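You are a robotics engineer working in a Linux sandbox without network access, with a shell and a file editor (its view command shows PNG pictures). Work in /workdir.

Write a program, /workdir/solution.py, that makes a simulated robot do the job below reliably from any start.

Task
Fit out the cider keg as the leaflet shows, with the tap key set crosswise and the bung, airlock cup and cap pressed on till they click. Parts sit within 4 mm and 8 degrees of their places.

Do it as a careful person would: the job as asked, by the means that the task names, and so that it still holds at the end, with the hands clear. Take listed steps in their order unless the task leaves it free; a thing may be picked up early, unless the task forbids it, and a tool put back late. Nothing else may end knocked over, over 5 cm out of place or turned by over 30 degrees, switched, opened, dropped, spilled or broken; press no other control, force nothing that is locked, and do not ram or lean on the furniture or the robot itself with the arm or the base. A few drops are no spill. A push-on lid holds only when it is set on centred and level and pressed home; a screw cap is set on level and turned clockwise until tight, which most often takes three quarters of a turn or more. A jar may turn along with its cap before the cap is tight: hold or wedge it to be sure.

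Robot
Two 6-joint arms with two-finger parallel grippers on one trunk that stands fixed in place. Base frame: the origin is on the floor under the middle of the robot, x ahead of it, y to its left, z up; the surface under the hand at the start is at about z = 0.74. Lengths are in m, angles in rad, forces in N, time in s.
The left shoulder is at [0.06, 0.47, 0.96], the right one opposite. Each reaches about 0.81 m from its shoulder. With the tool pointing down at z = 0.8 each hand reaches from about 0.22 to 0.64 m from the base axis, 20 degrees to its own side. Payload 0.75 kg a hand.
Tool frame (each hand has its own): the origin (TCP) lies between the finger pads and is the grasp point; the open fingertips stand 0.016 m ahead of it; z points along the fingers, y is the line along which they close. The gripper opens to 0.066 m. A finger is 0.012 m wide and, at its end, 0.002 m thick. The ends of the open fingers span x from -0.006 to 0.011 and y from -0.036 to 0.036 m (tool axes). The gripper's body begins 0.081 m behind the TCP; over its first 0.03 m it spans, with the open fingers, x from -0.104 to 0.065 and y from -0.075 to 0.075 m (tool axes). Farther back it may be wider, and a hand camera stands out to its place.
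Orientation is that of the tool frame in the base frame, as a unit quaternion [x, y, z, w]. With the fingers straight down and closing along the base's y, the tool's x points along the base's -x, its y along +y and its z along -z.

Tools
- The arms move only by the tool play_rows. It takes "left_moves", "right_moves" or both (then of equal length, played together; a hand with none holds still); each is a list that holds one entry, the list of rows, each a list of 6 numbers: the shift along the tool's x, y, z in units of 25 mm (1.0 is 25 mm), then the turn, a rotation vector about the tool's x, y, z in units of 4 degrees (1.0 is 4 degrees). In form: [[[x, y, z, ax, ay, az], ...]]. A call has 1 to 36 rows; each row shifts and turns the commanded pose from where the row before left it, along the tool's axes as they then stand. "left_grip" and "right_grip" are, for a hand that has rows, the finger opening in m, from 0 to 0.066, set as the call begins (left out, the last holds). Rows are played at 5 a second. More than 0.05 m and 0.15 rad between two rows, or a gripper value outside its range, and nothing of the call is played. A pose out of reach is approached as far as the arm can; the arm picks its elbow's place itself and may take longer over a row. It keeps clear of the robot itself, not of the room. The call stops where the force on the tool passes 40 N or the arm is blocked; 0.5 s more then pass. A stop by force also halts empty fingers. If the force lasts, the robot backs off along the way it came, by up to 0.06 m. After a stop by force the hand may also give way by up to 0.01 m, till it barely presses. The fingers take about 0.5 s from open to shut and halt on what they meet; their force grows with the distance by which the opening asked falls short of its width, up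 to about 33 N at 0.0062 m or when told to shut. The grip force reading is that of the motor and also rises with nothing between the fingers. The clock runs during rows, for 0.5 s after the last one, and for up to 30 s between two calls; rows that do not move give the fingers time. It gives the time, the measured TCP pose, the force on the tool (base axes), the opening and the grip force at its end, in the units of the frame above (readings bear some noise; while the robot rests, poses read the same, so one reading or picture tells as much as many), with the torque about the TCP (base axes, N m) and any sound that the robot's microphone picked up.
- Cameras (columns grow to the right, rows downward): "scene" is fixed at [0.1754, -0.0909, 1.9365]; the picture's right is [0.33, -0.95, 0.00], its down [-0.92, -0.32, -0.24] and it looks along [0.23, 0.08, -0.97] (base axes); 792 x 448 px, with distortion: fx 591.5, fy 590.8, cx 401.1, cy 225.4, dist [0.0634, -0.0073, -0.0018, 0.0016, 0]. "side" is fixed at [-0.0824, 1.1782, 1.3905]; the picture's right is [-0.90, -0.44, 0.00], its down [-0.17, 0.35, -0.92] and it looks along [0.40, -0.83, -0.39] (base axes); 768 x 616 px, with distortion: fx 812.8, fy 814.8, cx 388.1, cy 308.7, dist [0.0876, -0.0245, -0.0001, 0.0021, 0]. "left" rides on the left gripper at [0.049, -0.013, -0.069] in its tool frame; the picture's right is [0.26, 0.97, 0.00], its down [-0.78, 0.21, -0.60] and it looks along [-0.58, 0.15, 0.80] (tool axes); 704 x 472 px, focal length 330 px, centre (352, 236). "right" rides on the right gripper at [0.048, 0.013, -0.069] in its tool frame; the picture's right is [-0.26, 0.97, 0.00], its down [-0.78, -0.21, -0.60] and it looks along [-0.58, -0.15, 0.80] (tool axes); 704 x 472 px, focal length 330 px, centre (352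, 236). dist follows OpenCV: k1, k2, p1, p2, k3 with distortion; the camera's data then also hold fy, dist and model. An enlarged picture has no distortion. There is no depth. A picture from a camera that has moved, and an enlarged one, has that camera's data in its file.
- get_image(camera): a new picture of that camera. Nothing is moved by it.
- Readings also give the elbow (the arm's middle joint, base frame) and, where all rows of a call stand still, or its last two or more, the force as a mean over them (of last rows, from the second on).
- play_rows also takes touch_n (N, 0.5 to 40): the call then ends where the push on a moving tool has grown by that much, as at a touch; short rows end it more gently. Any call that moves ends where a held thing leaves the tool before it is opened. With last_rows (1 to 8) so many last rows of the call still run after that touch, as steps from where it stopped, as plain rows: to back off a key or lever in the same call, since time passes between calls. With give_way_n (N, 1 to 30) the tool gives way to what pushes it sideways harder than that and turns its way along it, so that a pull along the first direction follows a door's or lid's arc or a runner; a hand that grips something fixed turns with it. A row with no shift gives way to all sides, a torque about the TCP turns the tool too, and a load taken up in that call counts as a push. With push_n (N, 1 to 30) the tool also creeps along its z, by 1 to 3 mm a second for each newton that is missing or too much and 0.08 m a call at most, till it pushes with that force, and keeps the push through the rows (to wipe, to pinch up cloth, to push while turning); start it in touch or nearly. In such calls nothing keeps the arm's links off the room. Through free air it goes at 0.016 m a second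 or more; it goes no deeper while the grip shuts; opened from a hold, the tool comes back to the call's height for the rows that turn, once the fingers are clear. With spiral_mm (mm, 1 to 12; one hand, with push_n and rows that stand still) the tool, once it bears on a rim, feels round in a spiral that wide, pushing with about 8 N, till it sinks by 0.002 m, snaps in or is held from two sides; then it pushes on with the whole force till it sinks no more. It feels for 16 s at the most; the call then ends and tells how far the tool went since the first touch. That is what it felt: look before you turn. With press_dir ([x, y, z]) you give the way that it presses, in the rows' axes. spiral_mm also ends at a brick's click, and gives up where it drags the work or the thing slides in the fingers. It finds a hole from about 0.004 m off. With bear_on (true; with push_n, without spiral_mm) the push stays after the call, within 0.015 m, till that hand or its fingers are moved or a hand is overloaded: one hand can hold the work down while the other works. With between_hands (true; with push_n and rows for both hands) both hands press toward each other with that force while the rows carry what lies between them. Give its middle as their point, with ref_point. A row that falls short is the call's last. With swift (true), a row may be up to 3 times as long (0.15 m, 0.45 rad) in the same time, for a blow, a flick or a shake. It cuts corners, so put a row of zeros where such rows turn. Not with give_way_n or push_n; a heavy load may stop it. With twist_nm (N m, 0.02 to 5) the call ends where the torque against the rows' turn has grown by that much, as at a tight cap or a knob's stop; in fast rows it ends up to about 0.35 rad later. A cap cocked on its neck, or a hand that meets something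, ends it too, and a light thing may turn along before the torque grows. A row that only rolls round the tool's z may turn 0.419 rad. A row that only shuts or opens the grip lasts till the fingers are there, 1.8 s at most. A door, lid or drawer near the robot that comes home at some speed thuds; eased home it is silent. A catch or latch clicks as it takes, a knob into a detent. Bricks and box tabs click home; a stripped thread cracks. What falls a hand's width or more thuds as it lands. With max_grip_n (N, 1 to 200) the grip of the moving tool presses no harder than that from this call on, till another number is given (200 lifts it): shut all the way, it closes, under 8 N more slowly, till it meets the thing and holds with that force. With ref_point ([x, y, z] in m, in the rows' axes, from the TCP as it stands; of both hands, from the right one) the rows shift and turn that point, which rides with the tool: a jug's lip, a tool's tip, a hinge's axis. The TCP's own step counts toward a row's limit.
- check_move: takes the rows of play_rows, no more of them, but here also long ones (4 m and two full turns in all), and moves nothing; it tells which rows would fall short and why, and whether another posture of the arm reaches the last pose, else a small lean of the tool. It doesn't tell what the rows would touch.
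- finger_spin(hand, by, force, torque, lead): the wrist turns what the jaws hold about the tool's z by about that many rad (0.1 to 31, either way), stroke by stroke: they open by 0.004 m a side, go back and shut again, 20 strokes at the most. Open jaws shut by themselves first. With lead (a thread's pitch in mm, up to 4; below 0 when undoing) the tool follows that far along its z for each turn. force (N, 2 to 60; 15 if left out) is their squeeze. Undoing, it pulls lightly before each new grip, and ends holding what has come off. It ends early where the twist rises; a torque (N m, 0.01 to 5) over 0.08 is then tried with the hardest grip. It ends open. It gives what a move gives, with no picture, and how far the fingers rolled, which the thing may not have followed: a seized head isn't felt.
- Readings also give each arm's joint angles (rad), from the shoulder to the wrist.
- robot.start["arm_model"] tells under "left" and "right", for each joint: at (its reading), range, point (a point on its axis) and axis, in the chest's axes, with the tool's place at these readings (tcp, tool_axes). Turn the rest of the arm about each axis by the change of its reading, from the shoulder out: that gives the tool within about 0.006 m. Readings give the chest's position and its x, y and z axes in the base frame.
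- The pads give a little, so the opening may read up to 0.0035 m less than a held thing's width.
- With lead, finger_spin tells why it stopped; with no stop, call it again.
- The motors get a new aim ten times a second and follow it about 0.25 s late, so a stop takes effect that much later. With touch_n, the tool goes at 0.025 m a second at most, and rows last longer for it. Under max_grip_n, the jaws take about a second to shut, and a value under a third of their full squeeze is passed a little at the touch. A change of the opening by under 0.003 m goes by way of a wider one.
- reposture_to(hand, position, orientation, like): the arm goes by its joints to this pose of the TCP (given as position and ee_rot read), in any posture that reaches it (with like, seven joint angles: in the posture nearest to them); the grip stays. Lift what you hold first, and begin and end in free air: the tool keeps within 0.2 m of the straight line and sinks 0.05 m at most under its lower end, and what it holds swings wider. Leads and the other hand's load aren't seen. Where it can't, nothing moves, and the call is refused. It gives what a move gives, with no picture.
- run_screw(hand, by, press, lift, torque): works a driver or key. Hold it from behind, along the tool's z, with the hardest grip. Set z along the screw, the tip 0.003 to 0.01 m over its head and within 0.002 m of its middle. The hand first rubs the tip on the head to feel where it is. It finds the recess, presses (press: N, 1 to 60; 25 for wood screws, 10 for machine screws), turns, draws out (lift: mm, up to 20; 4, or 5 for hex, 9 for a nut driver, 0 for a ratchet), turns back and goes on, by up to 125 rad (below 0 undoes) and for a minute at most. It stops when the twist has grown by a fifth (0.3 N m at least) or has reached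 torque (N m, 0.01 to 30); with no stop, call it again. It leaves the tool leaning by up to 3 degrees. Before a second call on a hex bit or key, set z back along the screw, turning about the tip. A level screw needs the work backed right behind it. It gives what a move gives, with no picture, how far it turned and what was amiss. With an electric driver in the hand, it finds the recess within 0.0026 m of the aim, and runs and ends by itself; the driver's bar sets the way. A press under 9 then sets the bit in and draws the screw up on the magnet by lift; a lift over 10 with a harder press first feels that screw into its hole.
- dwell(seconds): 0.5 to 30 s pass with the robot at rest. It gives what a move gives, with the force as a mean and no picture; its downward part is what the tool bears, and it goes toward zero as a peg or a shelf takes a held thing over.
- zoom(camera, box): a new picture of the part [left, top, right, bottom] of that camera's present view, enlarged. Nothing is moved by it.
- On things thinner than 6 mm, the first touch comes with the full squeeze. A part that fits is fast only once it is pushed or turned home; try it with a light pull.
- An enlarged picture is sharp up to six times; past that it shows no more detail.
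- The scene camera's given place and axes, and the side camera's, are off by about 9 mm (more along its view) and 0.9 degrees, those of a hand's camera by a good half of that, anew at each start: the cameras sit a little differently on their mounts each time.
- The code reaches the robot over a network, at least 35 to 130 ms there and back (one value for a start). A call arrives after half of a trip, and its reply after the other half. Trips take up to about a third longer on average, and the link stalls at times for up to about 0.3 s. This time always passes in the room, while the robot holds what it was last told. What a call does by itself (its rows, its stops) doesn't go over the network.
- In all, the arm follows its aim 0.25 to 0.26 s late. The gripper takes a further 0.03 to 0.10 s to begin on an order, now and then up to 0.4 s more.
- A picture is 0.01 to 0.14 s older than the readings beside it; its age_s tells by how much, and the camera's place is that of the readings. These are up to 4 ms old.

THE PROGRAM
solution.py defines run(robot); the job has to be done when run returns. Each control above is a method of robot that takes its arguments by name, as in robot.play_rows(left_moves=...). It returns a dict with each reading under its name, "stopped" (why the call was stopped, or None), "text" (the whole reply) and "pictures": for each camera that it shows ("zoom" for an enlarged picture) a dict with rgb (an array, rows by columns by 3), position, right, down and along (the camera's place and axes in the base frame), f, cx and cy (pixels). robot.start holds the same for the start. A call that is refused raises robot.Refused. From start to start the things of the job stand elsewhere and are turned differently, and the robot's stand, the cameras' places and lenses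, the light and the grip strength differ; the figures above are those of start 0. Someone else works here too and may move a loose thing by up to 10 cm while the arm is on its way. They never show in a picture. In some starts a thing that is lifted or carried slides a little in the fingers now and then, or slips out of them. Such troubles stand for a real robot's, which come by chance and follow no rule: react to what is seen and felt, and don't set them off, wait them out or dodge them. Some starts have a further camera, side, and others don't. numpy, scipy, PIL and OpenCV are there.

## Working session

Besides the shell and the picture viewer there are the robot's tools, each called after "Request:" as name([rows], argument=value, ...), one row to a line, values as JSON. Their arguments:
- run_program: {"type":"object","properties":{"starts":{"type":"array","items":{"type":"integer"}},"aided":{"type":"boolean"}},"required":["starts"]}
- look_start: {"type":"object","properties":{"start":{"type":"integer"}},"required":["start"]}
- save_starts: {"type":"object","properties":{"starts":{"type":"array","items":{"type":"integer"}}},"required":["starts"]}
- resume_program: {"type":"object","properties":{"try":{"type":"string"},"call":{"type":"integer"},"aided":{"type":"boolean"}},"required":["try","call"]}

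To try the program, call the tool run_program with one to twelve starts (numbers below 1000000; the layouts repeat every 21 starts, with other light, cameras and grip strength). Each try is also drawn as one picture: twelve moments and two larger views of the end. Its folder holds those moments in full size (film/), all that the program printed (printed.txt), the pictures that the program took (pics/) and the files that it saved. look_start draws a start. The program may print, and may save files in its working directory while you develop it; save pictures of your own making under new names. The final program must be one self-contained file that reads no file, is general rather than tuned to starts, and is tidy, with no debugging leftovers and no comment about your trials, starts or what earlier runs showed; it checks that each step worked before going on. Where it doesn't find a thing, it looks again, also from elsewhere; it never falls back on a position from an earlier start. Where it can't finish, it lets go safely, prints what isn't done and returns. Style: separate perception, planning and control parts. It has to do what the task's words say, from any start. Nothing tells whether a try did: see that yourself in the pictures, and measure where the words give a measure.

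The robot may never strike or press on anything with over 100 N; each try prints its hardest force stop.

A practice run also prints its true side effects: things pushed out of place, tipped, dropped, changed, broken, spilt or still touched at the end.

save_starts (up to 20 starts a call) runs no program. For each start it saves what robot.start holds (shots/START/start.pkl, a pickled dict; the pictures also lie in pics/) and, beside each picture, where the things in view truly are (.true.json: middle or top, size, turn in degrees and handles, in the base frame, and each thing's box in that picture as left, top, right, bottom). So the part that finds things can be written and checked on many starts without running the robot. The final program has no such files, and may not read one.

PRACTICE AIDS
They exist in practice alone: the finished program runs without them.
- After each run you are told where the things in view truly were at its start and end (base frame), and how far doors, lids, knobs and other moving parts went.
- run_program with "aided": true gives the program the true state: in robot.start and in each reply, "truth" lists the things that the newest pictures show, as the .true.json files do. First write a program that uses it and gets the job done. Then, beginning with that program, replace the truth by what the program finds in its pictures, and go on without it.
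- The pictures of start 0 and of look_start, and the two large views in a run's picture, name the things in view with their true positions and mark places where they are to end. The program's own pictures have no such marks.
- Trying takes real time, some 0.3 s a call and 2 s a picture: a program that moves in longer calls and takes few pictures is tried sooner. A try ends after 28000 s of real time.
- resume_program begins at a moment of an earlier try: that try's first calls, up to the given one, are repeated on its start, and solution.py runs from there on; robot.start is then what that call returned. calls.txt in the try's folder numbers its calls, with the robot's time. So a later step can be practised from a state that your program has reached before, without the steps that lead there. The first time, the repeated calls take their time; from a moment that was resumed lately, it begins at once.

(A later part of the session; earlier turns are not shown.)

```bash
cd /workdir && cat src/e_sight.py
```

```text
# ======================================================================================
# Perception: finding things and keeping track of them
# ======================================================================================

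TABLE_LOW, TABLE_HIGH = np.array([0.17, -0.68]), np.array([0.92, 0.68])
CELL = 2.5 * MM

# Colours as log(red / green) and log(blue / green), less those of the table, and how many
# times as strong they can look.
TINTS = {"keg": (0.42, -0.39, 1.2), "tall block": (0.26, -0.26, 1.2), "low block": (0.23, -0.23, 1.2),
         "key": (0.39, -0.36, 1.2), "thermometer": (0.13, -0.08, 2.2), "bung": (0.67, -0.36, 1.3),
         "cup": (0.08, -0.06, 3.2), "bell": (0.28, -0.72, 1.5), "cap": (0.84, -0.11, 1.4),
         "leaflet": (0.13, -0.1, 2.0)}
BRASS = -0.62


def turns_of(tilt, headings=(0,), roll=0):
    """Rotations that roll a thing about its axis, tilt it, and turn it to each heading (all in degrees)."""
    return rot_about(2, np.array(headings) * DEG) @ rot_about(0, tilt * DEG) @ rot_about(2, roll * DEG)


# The ways a thing can rest.
ANY_WAY, HALF_WAY = range(0, 360, 15), range(0, 180, 15)
STANDING = [turns_of(0), turns_of(180)]
RESTS = {"keg": [turns_of(0, range(0, 360, 10))], "tall block": [turns_of(0, range(0, 180, 8))],
         "low block": [turns_of(0, range(0, 90, 10))], "leaflet": [turns_of(0, range(-126, -50, 4))],
         "key": [turns_of(0, HALF_WAY), turns_of(180, HALF_WAY), turns_of(84, ANY_WAY), turns_of(60, ANY_WAY, 90)],
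         "thermometer": [*STANDING, turns_of(74, ANY_WAY)],
         "bung": [*STANDING, turns_of(66, ANY_WAY), turns_of(90, ANY_WAY)],
         **{name: [*STANDING, turns_of(90, ANY_WAY)] for name in ("cup", "bell", "cap")}}

# The radii of the mouths of the parts that look much the same either way up.
MOUTHS = {"bell": 9 * MM, "cap": 18.3 * MM}

# Where the key can be on its block: in one of the holes, or lying on top.
KEY_TURNS = pose(rotation=turns_of(0, range(0, 180, 30)))
KEY_HOLES = (pose(np.array([[33, 0, 48], [-33, 0, 48]]) * MM)[:, None] @ KEY_TURNS).reshape(-1, 4, 4)
IN_HOLE = spread(0.7 * MM, (1 * DEG, 1 * DEG, 10 * DEG))
ON_BLOCK = np.array([(x, y, 72) for x in (33, -33) for y in (15, -15)]) * MM

# The largest pixel with which each camera is still of use.
COARSEST = {"scene": 4 * MM, "left": 2.5 * MM, "right": 2.5 * MM}
ENOUGH_EDGES, SURE = 25, 0.7 * MM
FIT_NOISE = spread(0.2 * MM, 0.15 * DEG)
READING_NOISE = spread(0.35 * MM, 0.1 * DEG)
SLID = spread((3 * MM, 0.2 * MM, 3 * MM), (1 * DEG, 5 * DEG, 1 * DEG))
ASKEW = spread((1.5 * MM, 1.5 * MM, 4 * MM), 4 * DEG)


def least_score(name):
    """The share of its edges that a thing must show; glass and steel stand out the least."""
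    return {"cup": 0.36, "thermometer": 0.43}.get(name, 0.5)


@functools.lru_cache(None)
def filling(name):
    """Points all through a thing, in its own frame."""
    shape = SHAPES[name]
    points = np.random.default_rng(0).uniform(shape.low, shape.high, (6000, 3))
    return points[shape.distance(points) < 0][:500]


def resting(name, turn, spot, level=TABLE_Z):
    """The pose of a thing that rests on a level, turned so, with its middle over the spot."""
    shape = SHAPES[name]
    lowest = shape.low[2] if turn[2, 2] > 0.999 else (shape.edges(np.ones(3), 2 * MM)[0] @ turn[2]).min()
    return pose(np.r_[spot[:2] - (turn @ shape.middle)[:2], level - lowest], turn)


def within_reach(points):
    """Whether points are on that part of the table where the loose things can be."""
    x, y = points[..., 0], np.abs(points[..., 1])
    return (x < 0.8) & (y < 0.62) & (x + y < 1.25)


def colour_logs(rgb):
    """Red and blue against green, the brightness, and whether the colour is washed out."""
    red, green, blue = np.moveaxis(np.log(rgb + 10), -1, 0)
    return np.stack([red - green, blue - green, (red + green + blue) / 3, rgb[..., 0] > BURNT], -1)


def likeness(name, colours):
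    """How well colours, less that of the table round them, go with a thing (0 to 1)."""
    tint, most = np.array(TINTS[name][:2]), TINTS[name][2]
    strength = np.linalg.norm(tint)
    least = 0.8 - 0.13 / strength * colours[..., 3]
    nearest = np.clip(colours[..., :2] @ tint / (tint @ tint), least, most)[..., None] * tint
    alike = np.exp(-0.5 * np.sum((colours[..., :2] - nearest) ** 2, -1) / (0.028 + 0.11 * strength) ** 2)
    return alike * np.clip(colours[..., 2] / 0.16, 0, 1) if SHAPES[name].clear else alike


def rings(view, centre, radii):
    """The brightness round level circles, one row for each radius."""
    ways = rot_about(2, np.arange(0, 360, 3) * DEG)[:, :, 0]
    return view.sample(view.project(centre + np.array(radii)[:, None, None] * ways)).mean(-1)


def way_up(view, name, frame):
    """A factor for how well the upper end of a standing part goes with its being that way up.

    A mouth is darker than its rim, and the thermometer's face bears marks.
    """
    shape, upright = SHAPES[name], frame[2, 2] > 0
    if name in MOUTHS:
        top, mouth = apply(frame, shape.middle) + shape.middle[2] * UP, MOUTHS[name]
        shades = rings(view, top, [0.3 * mouth, 0.7 * mouth, (mouth + shape.high[0]) / 2])
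        return 0.7 if (np.median(shades[:2]) < 0.9 * np.median(shades[2])) == upright else 1
    if name == "thermometer":
        shades = rings(view, apply(frame, (76 if upright else 62) * MM * UP), np.arange(9, 17, 0.5) * MM)
        smooth = np.median([np.roll(shades, by, 1) for by in range(-6, 7)], 0)
        marked = np.mean(shades < 0.9 * smooth) > 0.075
        return 0.4 if marked != upright else 1.25 if marked else 1
    return 1


def colouring(view, name, frame, covers, ground):
    """How well the colours within a thing's outline go with it (0 to 1). The key's plug is of brass."""
    inside = apply(frame, filling(name))
    inside = inside[~hidden(inside, view.eye, covers) & view.contains(view.project(inside))]
    if len(inside) < 60:
        return 0.0
    colours = colour_logs(view.sample(view.project(inside)[None]))[0] - ground
    share = min(1, likeness(name, colours).mean() / 0.3)
    if name == "key":
        wooden = hidden(inside, view.eye, [(Shape(SHAPES[name].solids[1]), frame, 0)])
        share *= min(1, np.mean((colours[:, 1] > BRASS) == wooden) / 0.85) ** 2
    return share


class TableMap:
    """What a view shows of the table, as colours on a level grid."""

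    def __init__(self, view, covers):
        self.view = view
        self.grid = np.stack(np.meshgrid(*(np.arange(a, b, CELL) for a, b in zip(TABLE_LOW, TABLE_HIGH)),
                                         TABLE_Z, indexing="ij"), -1)[:, :, 0]
        pixels = view.project(self.grid)
        coarse = self.grid[::2, ::2]
        behind = hidden(coarse.reshape(-1, 3), view.eye, covers).reshape(coarse.shape[:2])
        behind = behind.repeat(2, 0).repeat(2, 1)[:len(pixels), :pixels.shape[1]]
        self.free = view.contains(pixels) & ~behind
        logs = colour_logs(view.sample(pixels))
        usual = np.median(logs[self.free], 0) if self.free.any() else np.zeros(4)
        bare = (self.free & (np.linalg.norm(logs[..., :2] - usual[:2], axis=-1) < 0.06))[..., None].astype(np.float32)
        sums = cv2.GaussianBlur(np.concatenate([logs * bare, bare], -1), (0, 0), 16)
        self.ground = (sums[..., :4] + 0.01 * usual) / (sums[..., 4:] + 0.01)
        self.colours = logs - self.ground
        plain = cv2.findNonZero(cv2.erode(bare[..., 0].astype(np.uint8), np.ones((9, 9))))
        self.table = np.zeros(self.free.shape, np.uint8)
        if plain is not None:
            cv2.fillConvexPoly(self.table, cv2.convexHull(plain), 1)

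    def ground_at(self, point):
        behind = self.view.on_level(self.view.project(point), TABLE_Z)
        i, j = np.clip(((behind[:2] - TABLE_LOW) / CELL).astype(int), 0, np.array(self.free.shape) - 1)
        return self.ground[i, j]

    def spots(self, name, count):
        """The likeliest places of a thing's middle, by its colour and size."""
        shape = SHAPES[name]
        alike = (likeness(name, self.colours) * self.free * (name == "leaflet" or self.table)).astype(np.float32)
        size = 0.3 * np.prod((shape.high - shape.low)[:2]) ** 0.5 / CELL
        score = cv2.GaussianBlur(alike, (0, 0), size) - cv2.GaussianBlur(alike, (0, 0), 2.5 * size)
        peaks = (score >= cv2.dilate(score, np.ones((4 * int(size) + 1,) * 2))) & (score > 0.04)
        points = self.grid[peaks][np.argsort(-score[peaks])]
        spots = [self.view.on_level(self.view.project(point), TABLE_Z + shape.middle[2]) for point in points]
        return [spot for spot in spots if name == "leaflet" or within_reach(spot)][:count]


class Sight:
    """Takes pictures and enters what they show into the belief.

    refuted: for each thing, the places where it was believed to be and then proved not to be.
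    """

    def __init__(self, robot, belief):
        self.robot, self.belief, self.refuted = robot, belief, {name: [] for name in SHAPES}
        self.lenses = {camera: View.of(robot.start["pictures"][camera]) for camera in ("scene", *SIDES)}
        belief.put("scene camera", self.lenses["scene"].frame, SCENE_CAMERA_ERROR)
        self.mounts = {side: inverse(belief[side]) @ self.lenses[side].frame for side in SIDES}
        self.arms_as_read = copy.deepcopy(belief.arms)
        for side in SIDES:
            belief.put(side + " camera", self.mounts[side], HAND_CAMERA_ERROR, side)
            belief.put(side + " fingers", np.eye(4), spread(1e-5, 1e-5), side)

    def view(self, camera, point=None, half_width=None):
        """A new picture, enlarged round a point if one is given."""
        lens = self.lenses[camera].at(self.belief[camera + " camera"])
        half, middle = lens.size / 2, lens.size / 2
        if point is not None:
            half = half * np.clip(half_width / lens.pixel_size(point) / half.min(), 1 / 6, 1)
            middle = np.clip(lens.project(point), half, lens.size - half)
        if camera in SIDES and half[0] > 0.45 * lens.size[0]:
            picture = self.robot.get_image(camera=camera)["pictures"][camera]
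        else:
            window = np.clip(np.r_[middle - half, middle + half], 0, np.tile(lens.size, 2)).round(1)
            picture = self.robot.zoom(camera=camera, box=window.tolist())["pictures"]["zoom"]
        view = View.of(picture)
        if camera in SIDES:
            joints = self.arms_as_read[camera].joints(view.frame @ inverse(self.mounts[camera]))
            if np.abs(joints - self.belief.joints[camera]).max() < 0.05:
                self.belief.joints[camera] = joints
        view.camera = camera
        return view

    def aligned(self, view):
        return view.at(self.belief[view.camera + " camera"])

    def covers(self, camera, *but):
        """What may stand between a camera and a thing."""
        arms = [(*link, 1.5 * MM if side == camera else 8 * MM) for side in SIDES for link in self.belief.body(side)]
        return arms + [(*thing, 1.2 * MM) for thing in self.belief.things(*but)]

    def match(self, view, name, shape, covers, noise):
        """Fits a thing near where it is expected. Returns the fit and its prior covariance."""
        expected = self.belief[name]
        prior = self.belief.doubt(name, view.camera + " camera") + noise
        view, middle = self.aligned(view), apply(expected, shape.middle)
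        to_middle = lever(middle - expected[:3, 3])[:3]
        across = view.frame[:3, :2].T @ to_middle
        doubt = np.sqrt(np.linalg.eigvalsh(across @ prior @ across.T)[-1])
        starts = [expected]
        if doubt > 0.8 * MM:
            cell = max(shape.radius / 70, doubt / 14, view.pixel_size(middle))
            starts += [frame for _, frame in scan(view, shape, [expected], 3.5 * doubt, cell, covers)]
        reach = np.clip(3 * doubt, 1.5 * MM, max(shape.radius / 14, 2.5 * MM))
        fits = [fit_pose([view], shape, start, expected, prior, covers, reach) for start in starts]
        for fit in fits:
            step = step_between(expected, fit.frame)
            surprise = max(step @ np.linalg.solve(prior, step) - 9, 0)
            fit.score *= np.exp(-surprise / 60) * min(fit.count / ENOUGH_EDGES, 1)
        return max(fits, key=lambda fit: fit.score), prior

    def measure(self, view, name):
        """Corrects the belief by a thing's place in the view. False if it isn't there, None if it is hidden."""
        noise = FIT_NOISE if self.belief.parent[name] == view.camera else FIT_NOISE + READING_NOISE
        fit, prior = self.match(view, name, SHAPES[name], self.covers(view.camera, name), noise)
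        loose = name in PARTS and self.belief.parent[name] is None
        if fit.score < (least_score(name) - 0.04 if loose else max(least_score(name), 0.41)):
            return None if fit.count < ENOUGH_EDGES else False
        self.learn(view, name, fit, prior)
        return True

    def learn(self, view, name, fit, prior):
        """Takes in a fit. From afar a part's distance is unsure, but it can't be sunk in the table."""
        self.belief.learn(name, view.camera + " camera", fit, prior)
        if name in PARTS and self.belief.parent[name] is None and view.camera == "scene":
            frame, eye = self.belief[name], self.aligned(view).eye
            sunk = resting(name, frame[:3, :3], frame[:3, 3])[2, 3] - frame[2, 3]
            way = eye - apply(frame, SHAPES[name].middle)
            self.belief.value[name] = shifted(frame, max(sunk - 1 * MM, 0) * way / way[2])

    def check(self, camera, name):
        """Measures a thing in a new picture that is enlarged round it."""
        shape = SHAPES[name]
        doubt = np.sqrt(np.diag(self.belief.doubt(name, camera + " camera"))[:3].max())
        middle = apply(self.belief[name], shape.middle)
        return self.measure(self.view(camera, middle, 1.1 * shape.radius + 3 * doubt + 5 * MM), name)

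    def faces(self, camera, point):
        lens = self.lenses[camera].at(self.belief[camera + " camera"])
        return lens.contains(lens.project(point), 40) and lens.pixel_size(point) < COARSEST[camera]

    def unsure(self, name, base):
        return np.linalg.eigvalsh(self.belief.doubt(name, base)[:2, :2])[-1] > SURE ** 2

    def confirm(self, side, names):
        """Measures things with the hands' cameras and returns those that aren't there.

        The scene camera is asked too if one isn't seen, or if the last one's place beside the
        first is unsure.
        """
        view = self.view(side)
        found = {name: [self.measure(view, name)] for name in names}
        middle = np.mean([apply(self.belief[name], SHAPES[name].middle) for name in names], 0)
        for camera in (other(side), "scene"):
            wanted = camera in SIDES or not all(map(any, found.values())) or self.unsure(names[-1], names[0])
            if wanted and self.faces(camera, middle):
                view = self.view(camera, middle, 0.13)
                for name in names:
                    found[name].append(self.measure(view, name))
        return [name for name in names if False in found[name] and True not in found[name]]

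    def track(self, side, name):
        """Measures a part in a hand or in its seat, searching wider if it has shifted. False if it isn't seen."""
        view, covariance = self.view(side), self.belief.covariance.copy()
        doubt, pivot = (SLID, PAD) if self.belief.parent[name] in SIDES else (ASKEW, None)
        for share in (0, 1, 4):
            self.belief.loosen(name, share * doubt, pivot)
            if self.measure(view, name):
                return True
        self.belief.covariance = covariance
        return False

    def measure_fingers(self, view):
        """Finds where a hand's camera sits by the fingers in its picture. False if they don't show well."""
        name, camera = view.camera + " fingers", view.camera + " camera"
        shape, expected = finger_ends(round(self.belief.opening[view.camera] / MM, 1)), self.belief[name]
        prior = self.belief.doubt(name, camera) + spread(0.1 * MM, 0.1 * DEG)
        view = self.aligned(view)
        fit = max((fit_pose([view], shape, start, expected, prior, reach=1.5 * MM)
                   for start in silhouettes(view, shape, expected, 26 * MM)), key=lambda fit: fit.score)
        if fit.score > 0.88:
            self.belief.learn(name, camera, fit, prior)
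        return fit.score > 0.88

    def table_map(self, view, *but):
        covers = [(shape, frame, margin + 4 * MM) for shape, frame, margin in self.covers(view.camera, *but)]
        return TableMap(self.aligned(view), [*covers, (STAND, np.eye(4), 15 * MM)])

    def in_view(self, camera, points, belief):
        """Which of the points a camera has a clear view of."""
        lens = self.lenses[camera].at(belief[camera + " camera"])
        covers = [(*thing, 15 * MM) for thing in belief.things("cup") + belief.body("left") + belief.body("right")]
        near = np.linalg.norm(points - lens.eye, axis=1) < COARSEST[camera] * lens.focal
        seen = near & lens.contains(lens.project(points), 25)
        seen[seen] = ~hidden(points[seen], lens.eye, covers)
        return seen

    def search(self, view, name):
        """Looks for a thing all over the table, and for the key also on its block. False if it isn't there."""
        shape, table, best = SHAPES[name], self.table_map(view, name), None
        spots = [(spot, TABLE_Z) for spot in table.spots(name, 7) if not any(
            np.linalg.norm(apply(frame, known.middle) - spot) < 25 * MM for known, frame in self.belief.things())]
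        if name == "key" and "tall block" in self.belief:
            spots += [(point + 12 * MM * UP, point[2]) for point in apply(self.belief["tall block"], ON_BLOCK)
                      if self.faces(view.camera, point)]
        for spot, level in spots:
            close = self.view(view.camera, spot, 1.5 * shape.radius + 20 * MM)
            fit, prior = self.recognise(self.aligned(close), view.camera, name, spot, level, table.ground_at(spot))
            fit.score *= 0.85 ** sum(np.linalg.norm(place - spot) < 40 * MM for place in self.refuted[name])
            if best is None or fit.score > best[0].score:
                best = fit, prior, close, level
            if fit.score > (0.51 if shape.clear else 0.65):
                break
        if best is None or best[0].score < least_score(name):
            return False
        fit, prior, close, level = best
        turn = fit.frame[:3, :3] if name in PARTS else rot_about(2, heading_of(fit.frame))
        self.belief.put(name, resting(name, turn, apply(fit.frame, shape.middle), level), prior)
        prior = self.belief.doubt(name, view.camera + " camera") + FIT_NOISE
        fit = fit_pose([self.aligned(close)], shape, fit.frame, self.belief[name], prior,
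                       self.covers(view.camera, name), 2 * MM)
        self.learn(view, name, fit, prior)
        return True

    def search_on(self, camera, name, base, frames, doubt):
        """Looks for a part near some poses on another thing. False if it isn't there."""
        if base not in self.belief:
            return False
        middle = np.mean([apply(self.belief[base] @ frame, SHAPES[name].middle) for frame in frames], 0)
        view, scores = self.view(camera, middle, 70 * MM + 2 * np.sqrt(doubt[0, 0])), []
        for frame in frames:
            self.belief.put(name, frame, doubt, base)
            scores.append(self.match(view, name, SHAPES[name], self.covers(camera, name), FIT_NOISE)[0].score)
        self.belief.put(name, frames[np.argmax(scores)], doubt, base)
        if not self.measure(view, name):
            self.belief.drop(name)
        return name in self.belief

    def recognise(self, view, camera, name, spot, level, ground):
        """The best fit of a thing near a spot, over all the ways that it can rest, and its prior covariance."""
        shape, covers, best = SHAPES[name], self.covers(camera, name), (Fit(None, None, 0.0, 0), None)
        cell, reach = max(shape.radius / 45, 0.7 * MM), 0.6 * shape.radius + 10 * MM
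        for turns in RESTS[name]:
            frames = [resting(name, turn, spot, level) for turn in turns]
            tilt = round(angle_between(turns[0, :, 2], UP) / DEG)
            upright, standing = tilt == 0, tilt % 180 == 0
            height, sway = (2.5 * MM, (7 if tilt % 90 else 2) * DEG) if name in PARTS else (0.3 * MM, 0.1 * DEG)
            height += 5 * MM * (name == "thermometer" and upright)
            usual = name == "thermometer" or (not standing if name == "key" else upright)
            rest = spread((50 * MM, 50 * MM, height), (sway, sway, 10 * DEG))
            slack = rest + self.level_doubt(camera, spot)
            for _, start in scan(view, shape, frames, reach, cell, covers, 9 if name == "key" else 3):
                turn = min(turns, key=lambda turn: -np.sum(turn * start[:3, :3]))
                middle = view.on_level(view.project(apply(start, shape.middle)), apply(frames[0], shape.middle)[2])
                expected = resting(name, turn, middle, level)
                fit = fit_pose([view], shape, expected, expected, slack, covers, 6 * cell, 4)
                fit.score *= colouring(view, name, fit.frame, covers, ground) * min(1, fit.count / 40)
                fit.score *= (1 if usual else 0.9) * (way_up(view, name, fit.frame) if standing else 1)
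                if fit.score > best[0].score:
                    best = fit, rest
        return best

    def level_doubt(self, camera, point):
        """The covariance of the table's pose at a point, as a camera sees it."""
        frame, slope = self.belief.locate(camera + " camera")
        slope = lever(point - frame[:3, 3]) @ slope
        return slope @ self.belief.covariance @ slope.T
```

```bash
cd /workdir && cat src/g_control.py && sed -n 1,110p src/f_plan.py && cat dev/dbg.py
```

```text
# ======================================================================================
# Control: moving soft arms that have friction in their joints
# ======================================================================================

# Each joint's friction and the droop under the arm's weight (rad): a fixed part, and parts
# for each metre that the hand lies out from the shoulder and from the elbow.
SLACK = np.array([[2.7, 5, 5.2, 2.6, 3, 2.5], [0, 32, 0, 0, 0, 0], [0, 0, 6, 0, 0, 0]]) * 1e-3
DROOP = np.array([[0, -2.4, 1, 0, 0, 0], [0, 57, 0, 0, 0, 0], [0, 0, 14, 0, 0, 0]]) * 1e-3
# Each joint's stiffness (N m / rad), and the paces, as the way gone in a row.
STIFFNESS = np.array([75, 190, 400, 18, 65, 18])
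FAST, SLOW, GENTLE = 32 * MM, 10 * MM, 4 * MM
MOST_ROWS, HARDEST_PUSH = 36, 33
SHOULDER = np.arange(6) == 1


class Setback(Exception):
    """A step did not work out."""


def rows_through(tools):
    """The rows that lead the tool through the poses; long steps are split."""
    rows = []
    for start, end in zip(tools, tools[1:]):
        step = step_between(np.eye(4), inverse(start) @ end)
        count = 1 + int(max(np.linalg.norm(step[:3]) / 0.048, np.linalg.norm(step[3:]) / 0.145))
        for done in range(count):
            shift = rot(-step[3:] * done / count) @ step[:3]
            rows.append((np.r_[shift / (25 * MM), step[3:] / (4 * DEG)] / count).tolist())
    return rows


def levers(arm, joints):
    """The factors for the three rows of SLACK and DROOP."""
    elbow, wrist, tool, _ = arm.chain(joints)
    hand = wrist + 0.06 * tool[..., :3, 2]
    lengths = [np.linalg.norm((hand - pivot)[..., :2], axis=-1) for pivot in (arm.shoulder, elbow)]
    return np.stack([np.ones_like(lengths[0]), *lengths], -1)


def paced(arm, path, pace):
    """Postures along a path, one for each row, that start and end softly."""
    tools = arm.tool(path)
    shifts = np.linalg.norm(np.diff(tools[:, :3, 3], axis=0), axis=1)
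    turns = np.maximum(Rotation.from_matrix(inverse(tools[:-1])[:, :3, :3] @ tools[1:, :3, :3]).magnitude(),
                       np.abs(np.diff(path, axis=0)).max(1))
    gone = np.r_[0, np.cumsum(np.maximum(shifts, 0.27 * turns) + 1e-9)]
    count = int(gone[-1] / pace) + 3
    speeds = np.minimum(np.minimum(np.arange(1, count + 1) / 2, np.arange(count, 0, -1) / 3), 1)
    marks = np.cumsum(speeds) / speeds.sum() * gone[-1]
    return np.stack([np.interp(marks, gone, column) for column in path.T], -1)


class Control:
    """Drives the arms and keeps the belief's readings up to date.

    A joint moves only once its aim leads it by its SLACK. The robot doesn't tell its aim, so
    that is reckoned from the rows and corrected by where the joints come to rest.
    snaps, pops and thuds count the catches heard to take, those heard to come loose, and falls.
    """

    def __init__(self, robot, belief):
        self.robot, self.belief = robot, belief
        self.snaps = self.pops = self.thuds = 0
        self.read(robot.start)
        self.aim = dict(belief.joints)

    def read(self, reply):
        """Takes in a reply's joint angles, finger gaps and sounds."""
        self.reply = reply
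        for side in SIDES:
            self.belief.joints[side] = np.array(reply[side + "_joint angles"])[MOVING_JOINTS]
            self.belief.opening[side] = reply[side + "_finger_gap"]
        heard = str(reply.get("heard"))
        self.snaps += heard.count("snap") + heard.count("click")
        self.pops += heard.count("pop")
        self.thuds += heard.count("thud")

    def play(self, side, aims, **options):
        """Leads the arm's aim through the joint angles."""
        arm, joints = self.belief.arms[side], np.vstack([self.aim[side], aims])
        rows = rows_through(arm.tool(joints - levers(arm, joints) @ DROOP))
        for first in range(0, len(rows), MOST_ROWS):
            self.read(self.robot.play_rows(**{side + "_moves": [rows[first:first + MOST_ROWS]]}, **options))
            if self.reply["stopped"]:
                self.aim[side] = self.belief.joints[side] + levers(arm, self.belief.joints[side]) @ DROOP
                raise Setback(f"the {side} arm was stopped: {self.reply['stopped']}")
        self.aim[side] = aims[-1]

    def follow(self, side, path, pace, free=True):
        """Moves along a path of true joint angles; free is False where the hand may touch something."""
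        arm = self.belief.arms[side]
        last = expected = self.belief.joints[side]
        lead, aims, postures = self.aim[side] - last, [], paced(arm, path, pace) - self.belief.value[side]
        for joints, slack in zip(postures, levers(arm, postures) @ SLACK):
            lead = np.clip(lead + 8 * (joints - last), -slack, slack)
            aims.append(joints + lead)
            last, expected = joints, np.clip(expected, aims[-1] - slack, aims[-1] + slack)
        self.play(side, aims)
        size, surprise = min(np.abs(path[-1] - path[0]).max(), 1), self.belief.joints[side] - expected
        if free:
            self.aim[side] = self.aim[side] + surprise - np.clip((0.55 - 0.4 * size) * surprise, -0.003, 0.003)
        self.belief.loosen(side, np.eye(6) * (0.0006 * size) ** 2)

    def line(self, side, goal, pace=SLOW, free=True):
        """Moves the tool straight to a pose. Returns the step by which it fell short."""
        arm, start = self.belief.arms[side], self.belief[side]
        step = step_between(start, goal)
        path = arm.joints(np.array([nudged(start, share * step) for share in np.linspace(0, 1, 13)]))
        if not arm.ease(path[1:]).min() > -0.05 or np.abs(np.diff(path, axis=0)).max() > 0.4:
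            raise Setback(f"the {side} arm doesn't reach")
        self.follow(side, path, pace, free)
        return step_between(self.belief[side], goal)

    def settle(self, side, goal, within, pace=SLOW):
        """Moves the tool to a pose through free air, till it is there to within a distance."""
        for upright in (0.5, 0.33, 0.25, 0.2, 0.2, 0.2):
            short = self.line(side, goal, pace)
            if np.linalg.norm(short[:3] * [1, 1, upright]) < within and np.linalg.norm(short[3:]) < 12 * within:
                return
        if np.linalg.norm(short[:3]) > 2 * within + 3 * MM:
            raise Setback(f"the {side} hand is held up")

    def drag(self, side, goal):
        """Moves a heavy thing; the hand aims past the goal by as much as it lags."""
        lag = np.zeros(6)
        for _ in range(3):
            self.line(side, nudged(goal, lag), GENTLE, free=False)
            short = step_between(self.belief[side], goal)
            if np.linalg.norm(short[:2]) < 6 * MM:
                break
            lag[:2] += 0.8 * short[:2]

    def yield_per_newton(self, side, point):
        """How far each joint's aim must lead for a point of the hand to bear down with one newton."""
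        jacobian = self.belief.arms[side].jacobian(self.belief.joints[side] + self.belief.value[side])
        return jacobian.T @ np.r_[-UP, np.cross(point - self.belief[side][:3, 3], -UP)] / STIFFNESS

    def push(self, side, point, forces):
        """Bears down at a point with each force in turn till a catch takes, then eases off."""
        snaps = self.snaps
        for force in forces:
            joints, give = self.belief.joints[side], force * self.yield_per_newton(side, point)
            slack = levers(self.belief.arms[side], joints) @ SLACK
            goal = joints + give + np.clip(3 * give, -slack, slack)
            self.play(side, np.linspace(self.aim[side], goal, 4)[[1, 2, 3, 3]])
            if self.snaps > snaps or np.linalg.norm(self.reply[side + "_contact_force"]) > HARDEST_PUSH:
                break

    def tap(self, side, level, force):
        """Lowers the fingertips on to a level face, presses with one short stroke and lifts them.

        Only the shoulder moves, so that they push straight down; the other joints are braced.
        The way down shows by how much its aim has to lead it. If a catch takes on the way
        down, the stroke is left out.
        """
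        arm, start, snaps = self.belief.arms[side], self.belief.joints[side], self.snaps
        slack, tip = SHOULDER * (levers(arm, start) @ SLACK), apply(self.belief[side], FINGERTIP)
        sink = SHOULDER / np.linalg.norm((tip - arm.shoulder)[:2])
        self.play(side, start + slack + np.outer([0, 0.5, 1], sink * max(tip[2] - level - 2.5 * MM, 1 * MM)))
        tip = apply(self.belief[side], FINGERTIP)
        touch = np.where(SHOULDER, self.aim[side] + sink * (tip[2] - level), self.belief.joints[side])
        stroke = touch + np.outer([0, 0.5, 1, 1], force * self.yield_per_newton(side, tip))
        self.play(side, [*(stroke if self.snaps == snaps else []), start - slack - sink * 10 * MM])

    def relax(self, side):
        """Takes the aim back to where the joints are, so that the hand stops pressing."""
        self.play(side, np.linspace(self.aim[side], self.belief.joints[side], 3)[1:])

    def grip(self, side, opening):
        """Opens or shuts the fingers, and eases them off if they open against something. Returns their gap."""
        for blocked in (False, False, True):
            asked = max(self.belief.opening[side] - 3.5 * MM, 0) if blocked else opening
            self.play(side, [self.aim[side]], **{side + "_grip": float(asked)})
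            if self.belief.opening[side] > opening - 4 * MM:
                break
        return self.belief.opening[side]


# ======================================================================================
# Planning: grips, hand-overs, viewpoints and paths
# ======================================================================================

class Seat:
    """Where a part belongs: on which thing, at which pose, and how far it slides in.

    fall: how far above its place it is let go. A part that clicks and falls is then pressed
    with the fingertips, because a hand that grips it would pry the parts below it loose.
    hold: the height at which it can be gripped in its seat, under the parts on top of it.
    """

    def __init__(self, base, position, depth, turn=0, clicks=False, fall=0, hold=None):
        self.base, self.depth, self.clicks, self.fall, self.hold = base, depth * MM, clicks, fall * MM, hold
        self.frame = pose(np.array(position) * MM, rot_about(2, turn * DEG))


SEATS = {"key": Seat("keg", (141.7, 0, 52), 24, turn=90),
         "thermometer": Seat("keg", (-51.8, 0, 123), 60),
         "bung": Seat("keg", (0, 0, 162.9), 17, clicks=True, hold=28),
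         "cup": Seat("bung", (0, 0, 8.3), 22, clicks=True, fall=8, hold=38),
         "bell": Seat("cup", (0, 0, 39), 40, fall=9),
         "cap": Seat("cup", (0, 0, 64), 8, clicks=True, fall=6)}


class Grip:
    """A way to hold a part: the tool's pose in the part's frame, and the width it closes on.

    pitch is the angle from the part's downward axis to the fingers; above zero the hand's
    camera faces the part's lower end. With a roll, the fingers close along the part's axis.
    """

    def __init__(self, point, width, pitch, turn=0, roll=0, cost=0.0, fits=True):
        axes = leaning(turn * DEG, pitch * DEG) @ rot_about(2, roll * DEG)
        self.frame, self.width = pose(np.array(point) * MM - axes @ PAD, axes), width * MM
        self.fits = fits and 0 <= pitch <= 90
        self.cost = cost + (0.5 * ((pitch - 30) / 30) ** 2 if self.fits else 1.0)

    def opening(self, room):
        return min(self.width + 2 * room, WIDEST)


def grips_at(point, width, pitches, **more):
    return [Grip(point, width, pitch, **more) for pitch in pitches]


def endwise(point, width, turns=(0,)):
    """Grips that close along a part's axis, for one that lies on its side."""
    return [Grip(point, width, 90, turn, roll, cost=1.5, fits=False) for turn in turns for roll in (90, -90)]


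FROM_ABOVE = [0, 15, 30, 40, 45, 50, 55, 60, 70, 80, 90, -20, -45, -70]
FROM_BELOW = [90, 115, 135, 145, 155, 180, -155, -145, -135, -115, -90]
GRIPS = {"key": [*grips_at((0, 0, 40), 12, FROM_ABOVE), *grips_at((0, 0, 40), 44, FROM_ABOVE, turn=90, cost=0.4),
                 *grips_at((-15, 0, 40), 12, FROM_ABOVE[1:11], cost=0.8),
                 *grips_at((15, 0, 40), 12, [-30, -50, -70, -90], cost=0.8),
                 *grips_at((0, 0, 11), 14, FROM_BELOW, fits=False),
                 *grips_at((0, 0, 11), 14, FROM_BELOW, turn=90, fits=False),
                 *endwise((-18, 0, 40), 12, (0, 40, -40, 65, -65, 90, -90))],
         "thermometer": [*grips_at((0, 0, 70), 40, FROM_ABOVE), *grips_at((0, 0, 25), 6, FROM_BELOW, fits=False),
                         *grips_at((0, 0, 11), 6, FROM_BELOW, cost=0.6, fits=False),
                         *grips_at((0, 0, 6), 6, [135, 145, 150, -150, -145, -135], cost=2.0, fits=False),
                         *grips_at((0, 0, 48), 6, [90, -90, 115, -115], fits=False), *endwise((-14, 0, 69.5), 13)],
         "bung": [*grips_at((0, 0, 29.5), 36, FROM_ABOVE), *grips_at((0, 0, 6), 26, FROM_BELOW, fits=False),
                  *endwise((-3, 0, 15), 30)],
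         "cup": [*grips_at((0, 0, 58), 36, FROM_ABOVE), *grips_at((0, 0, 34), 36, FROM_BELOW, fits=False)],
         "bell": [*grips_at((0, 0, 41), 22, FROM_ABOVE), *grips_at((0, 0, 10), 22, FROM_BELOW, fits=False),
                  *endwise((-7, 0, 22.5), 45)],
         "cap": [*grips_at((0, 0, 17), 42, FROM_ABOVE), *grips_at((0, 0, 8), 42, FROM_BELOW, fits=False),
                 *endwise((-17, 0, 13.5), 27)]}

# The table, its far corner with the bottle and the glasses, and the robot's own stand.
FIXTURES = Shape(box((-300, 1000), (-700, 700), (640, 740)), box((735, 1000), (465, 750), (740, 1060)), *STAND.solids)

# The tilts (degrees) at which a part stays where it is put down.
STEADY_TILTS = {"key": [0, 80], "thermometer": [180, 74], "bung": [0, 180], "cup": [180, 90],
                "bell": [0, 180], "cap": [0, 180]}

# The room beside each open finger: as wanted, and at the least.
ROOMS = (11 * MM, 4.5 * MM)
STAND_OFF, LIFT, HOVER = 55 * MM, 45 * MM, 5 * MM
LEAST_CLEARANCE, EASY_CLEARANCE = 1.0 * MM, 14 * MM
HAND_OVER_COST = 6.0
SHALLOW, SHALLOW_COST = 5 * MM, 2.5
KEG_GYRATION = 100 * MM


def spins(name, step=10):
    """The turns about its axis that leave a part looking the same."""
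    return pose(rotation=rot_about(2, np.arange(0, 360, 180 if name == "key" else step) * DEG))


def backed(tool, by):
    return shifted(tool, -by * tool[..., :3, 2])


@functools.lru_cache(None)
def outline(name):
    """A part as small balls in its own frame."""
    points = np.vstack([SHAPES[name].edges(np.array(eye), 7 * MM)[0] for eye in ((1.0, 0, 0), (0, 1.0, 0))])
    points = np.unique(points.round(4), axis=0)
    return np.c_[points, np.full(len(points), 0.5 * MM)]


def gap(centres, radii, obstacles):
    """For each set of balls, the least distance to the obstacles (shape, pose), up to 60 mm."""
    least = np.full(centres.shape[:-2], 60 * MM)
    for shape, frame in obstacles:
import sys,pickle,glob,time,json
sys.path.insert(0,'/workdir/dev')
from sheet import sheet
for f in sorted(glob.glob('/workdir/src/*.py')): exec(compile(open(f).read(),f,'exec'),globals())
np.set_printoptions(precision=2,suppress=True,linewidth=200)
def draw(view,items,scale=1,gamma=0.8):
    im=(255*(np.clip(view.rgb,0,255)/255.)**gamma).astype(np.uint8)
    if scale!=1: im=cv2.resize(im,None,fx=scale,fy=scale,interpolation=cv2.INTER_CUBIC)
    for shape,frame,covers,col in items:
        px=view.pixel_size(apply(frame,shape.middle))
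        P,_=visible_edges(view,shape,frame,covers,max(4*px/scale,0.0004))
        for u in (view.project(apply(frame,P))+.5)*scale-.5: cv2.circle(im,tuple(int(round(x*16)) for x in u),12,col,-1,cv2.LINE_AA,4)
    return im
def tool_of(r,h): return pose(r[h+'_position'],Rotation.from_quat(r[h+'_ee_rot']).as_matrix())
def keg_true(t):
    a=t['yaw']*DEG; c=np.array(t['centre'])-0.02725*np.array([np.cos(a),np.sin(a),0]); c[2]=0.74
    return pose(c,rot_about(2,a))
NAMES={'keg':'oak keg','key':'tap key','thermometer':'dial thermometer','bell':'airlock bell','bung':'bored bung','cup':'airlock cup','cap':'airlock cap','low block':'low fitting block','tall block':'tall fitting block','leaflet':'leaflet'}
def true_pose(n,t):
    if n=='keg': return keg_true(t)
    R=rot_about(2,t['yaw']*DEG)@rot_about(0,t.get('tilt',0)*DEG)
    return pose(np.array(t['centre'])-R@SHAPES[n].middle,R)
def scene_data(s): return pickle.load(open(glob.glob(f'/workdir/runs/0[01][09]_start{s}/data.pkl')[0],'rb'))
def crop(view,T,shape,half=0.05,size=200,items=None):
    a,_=view.aimed(apply(T,shape.middle),half,2*half/size); return draw(a,items if items is not None else [(shape,T,[],(0,255,0))],1)
class Run:
    def __init__(s,name):
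        s.dir=glob.glob(f'/workdir/runs/*{name}')[-1]; s.T=pickle.load(open(s.dir+'/trace.pkl','rb')); s.n=int(s.dir.split('start')[-1])
    def view(s,call):
        k,a,rec=s.T['calls'][call-1]; c,p=next(iter(rec['pictures'].items()))
        f=glob.glob(f'{s.dir}/pics/{call:03d}_*.png')+glob.glob(f'{s.dir}/pics/{call+1:03d}_*.png')[:0]
        f=s.files()[sum(len(r[2]['pictures']) for r in s.T['calls'][:call-1])]
        v=View.of(dict(p,rgb=cv2.imread(f)[...,::-1])); v.camera=a['camera']; return v
    def files(s): return [f for f in sorted(glob.glob(s.dir+'/pics/*.png'),key=lambda f:int(f.split('/')[-1].split('_')[0])) if not f.split('/')[-1].startswith('000')]
    def meas(s,call,name=None): return [m for m in s.T['meas'] if m['call']==call and name in (None,m['name'])]
    def belief(s,m):
        st=pickle.load(open('/workdir/shots/0/start.pkl','rb')); B=Belief({h:Kinematics(h,st) for h in SIDES})
        for k,v in m['value'].items(): B.put(k,v,spread(MM,DEG),m['parent'][k])
        for h in SIDES: B.arms[h].shoulder=B.value[h+' shoulder'][:3,3]
        B.joints,B.opening=dict(m['joints']),dict(m['opening']); return B
    def pic(s,call,name=None,half=None,size=400,plain=False):
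        v=s.view(call); ms=[m for m in s.meas(call) if m['name'] in SHAPES]
        if not ms: return v.rgb.astype(np.uint8)
        v=v.at(ms[-1]['cam']); fix=lambda m:ms[-1]['cam']@inverse(m['cam'])@m['frame']
        items=[] if plain else [(SHAPES[m['name']],fix(m),[],(0,255,0) if m['score']>least_score(m['name']) else (255,0,255)) for m in ms]
        if name is None: return draw(v,items)
        m=[m for m in ms if m['name']==name][-1]
        return crop(v,fix(m),SHAPES[name],half or SHAPES[name].radius*1.2,size,items)
def save(ims,cols=3,f='/tmp/o.png'):
    H=max(i.shape[0] for i in ims); W=max(i.shape[1] for i in ims); rows=-(-len(ims)//cols); out=np.zeros((rows*H,cols*W,3),np.uint8)
    for k,i in enumerate(ims): out[k//cols*H:k//cols*H+i.shape[0],k%cols*W:k%cols*W+i.shape[1]]=i
    cv2.imwrite(f,out[...,::-1])
START0=pickle.load(open('/workdir/shots/0/start.pkl','rb'))
def joint_log(R,side):
    """per play_rows call: integrated command (up to the unknown start), joints, torques"""
    A=Kinematics(side,START0); C=None; out=[]
    for i,(k,a,r) in enumerate(R.T['calls']):
        if k not in('play_rows','dwell'): continue
        rows=a.get(side+'_moves',[[]])[0]
        if C is None: C=np.eye(4)
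        Cs=[]
        for w in rows: w=np.array(w); C=C@pose(w[:3]*0.025,rot(w[3:]*4*DEG)); Cs.append(C)
        q=np.array(r[side+'_joint angles'])[MOVING_JOINTS]
        out.append(dict(call=i+1,C=C,Cs=Cs,q=q,t=r['time'],tau=A.jacobian(q).T@np.r_[r[side+'_contact_force'],r[side+'_moment']],n=len(rows),stopped=r['stopped']))
    return A,out
```

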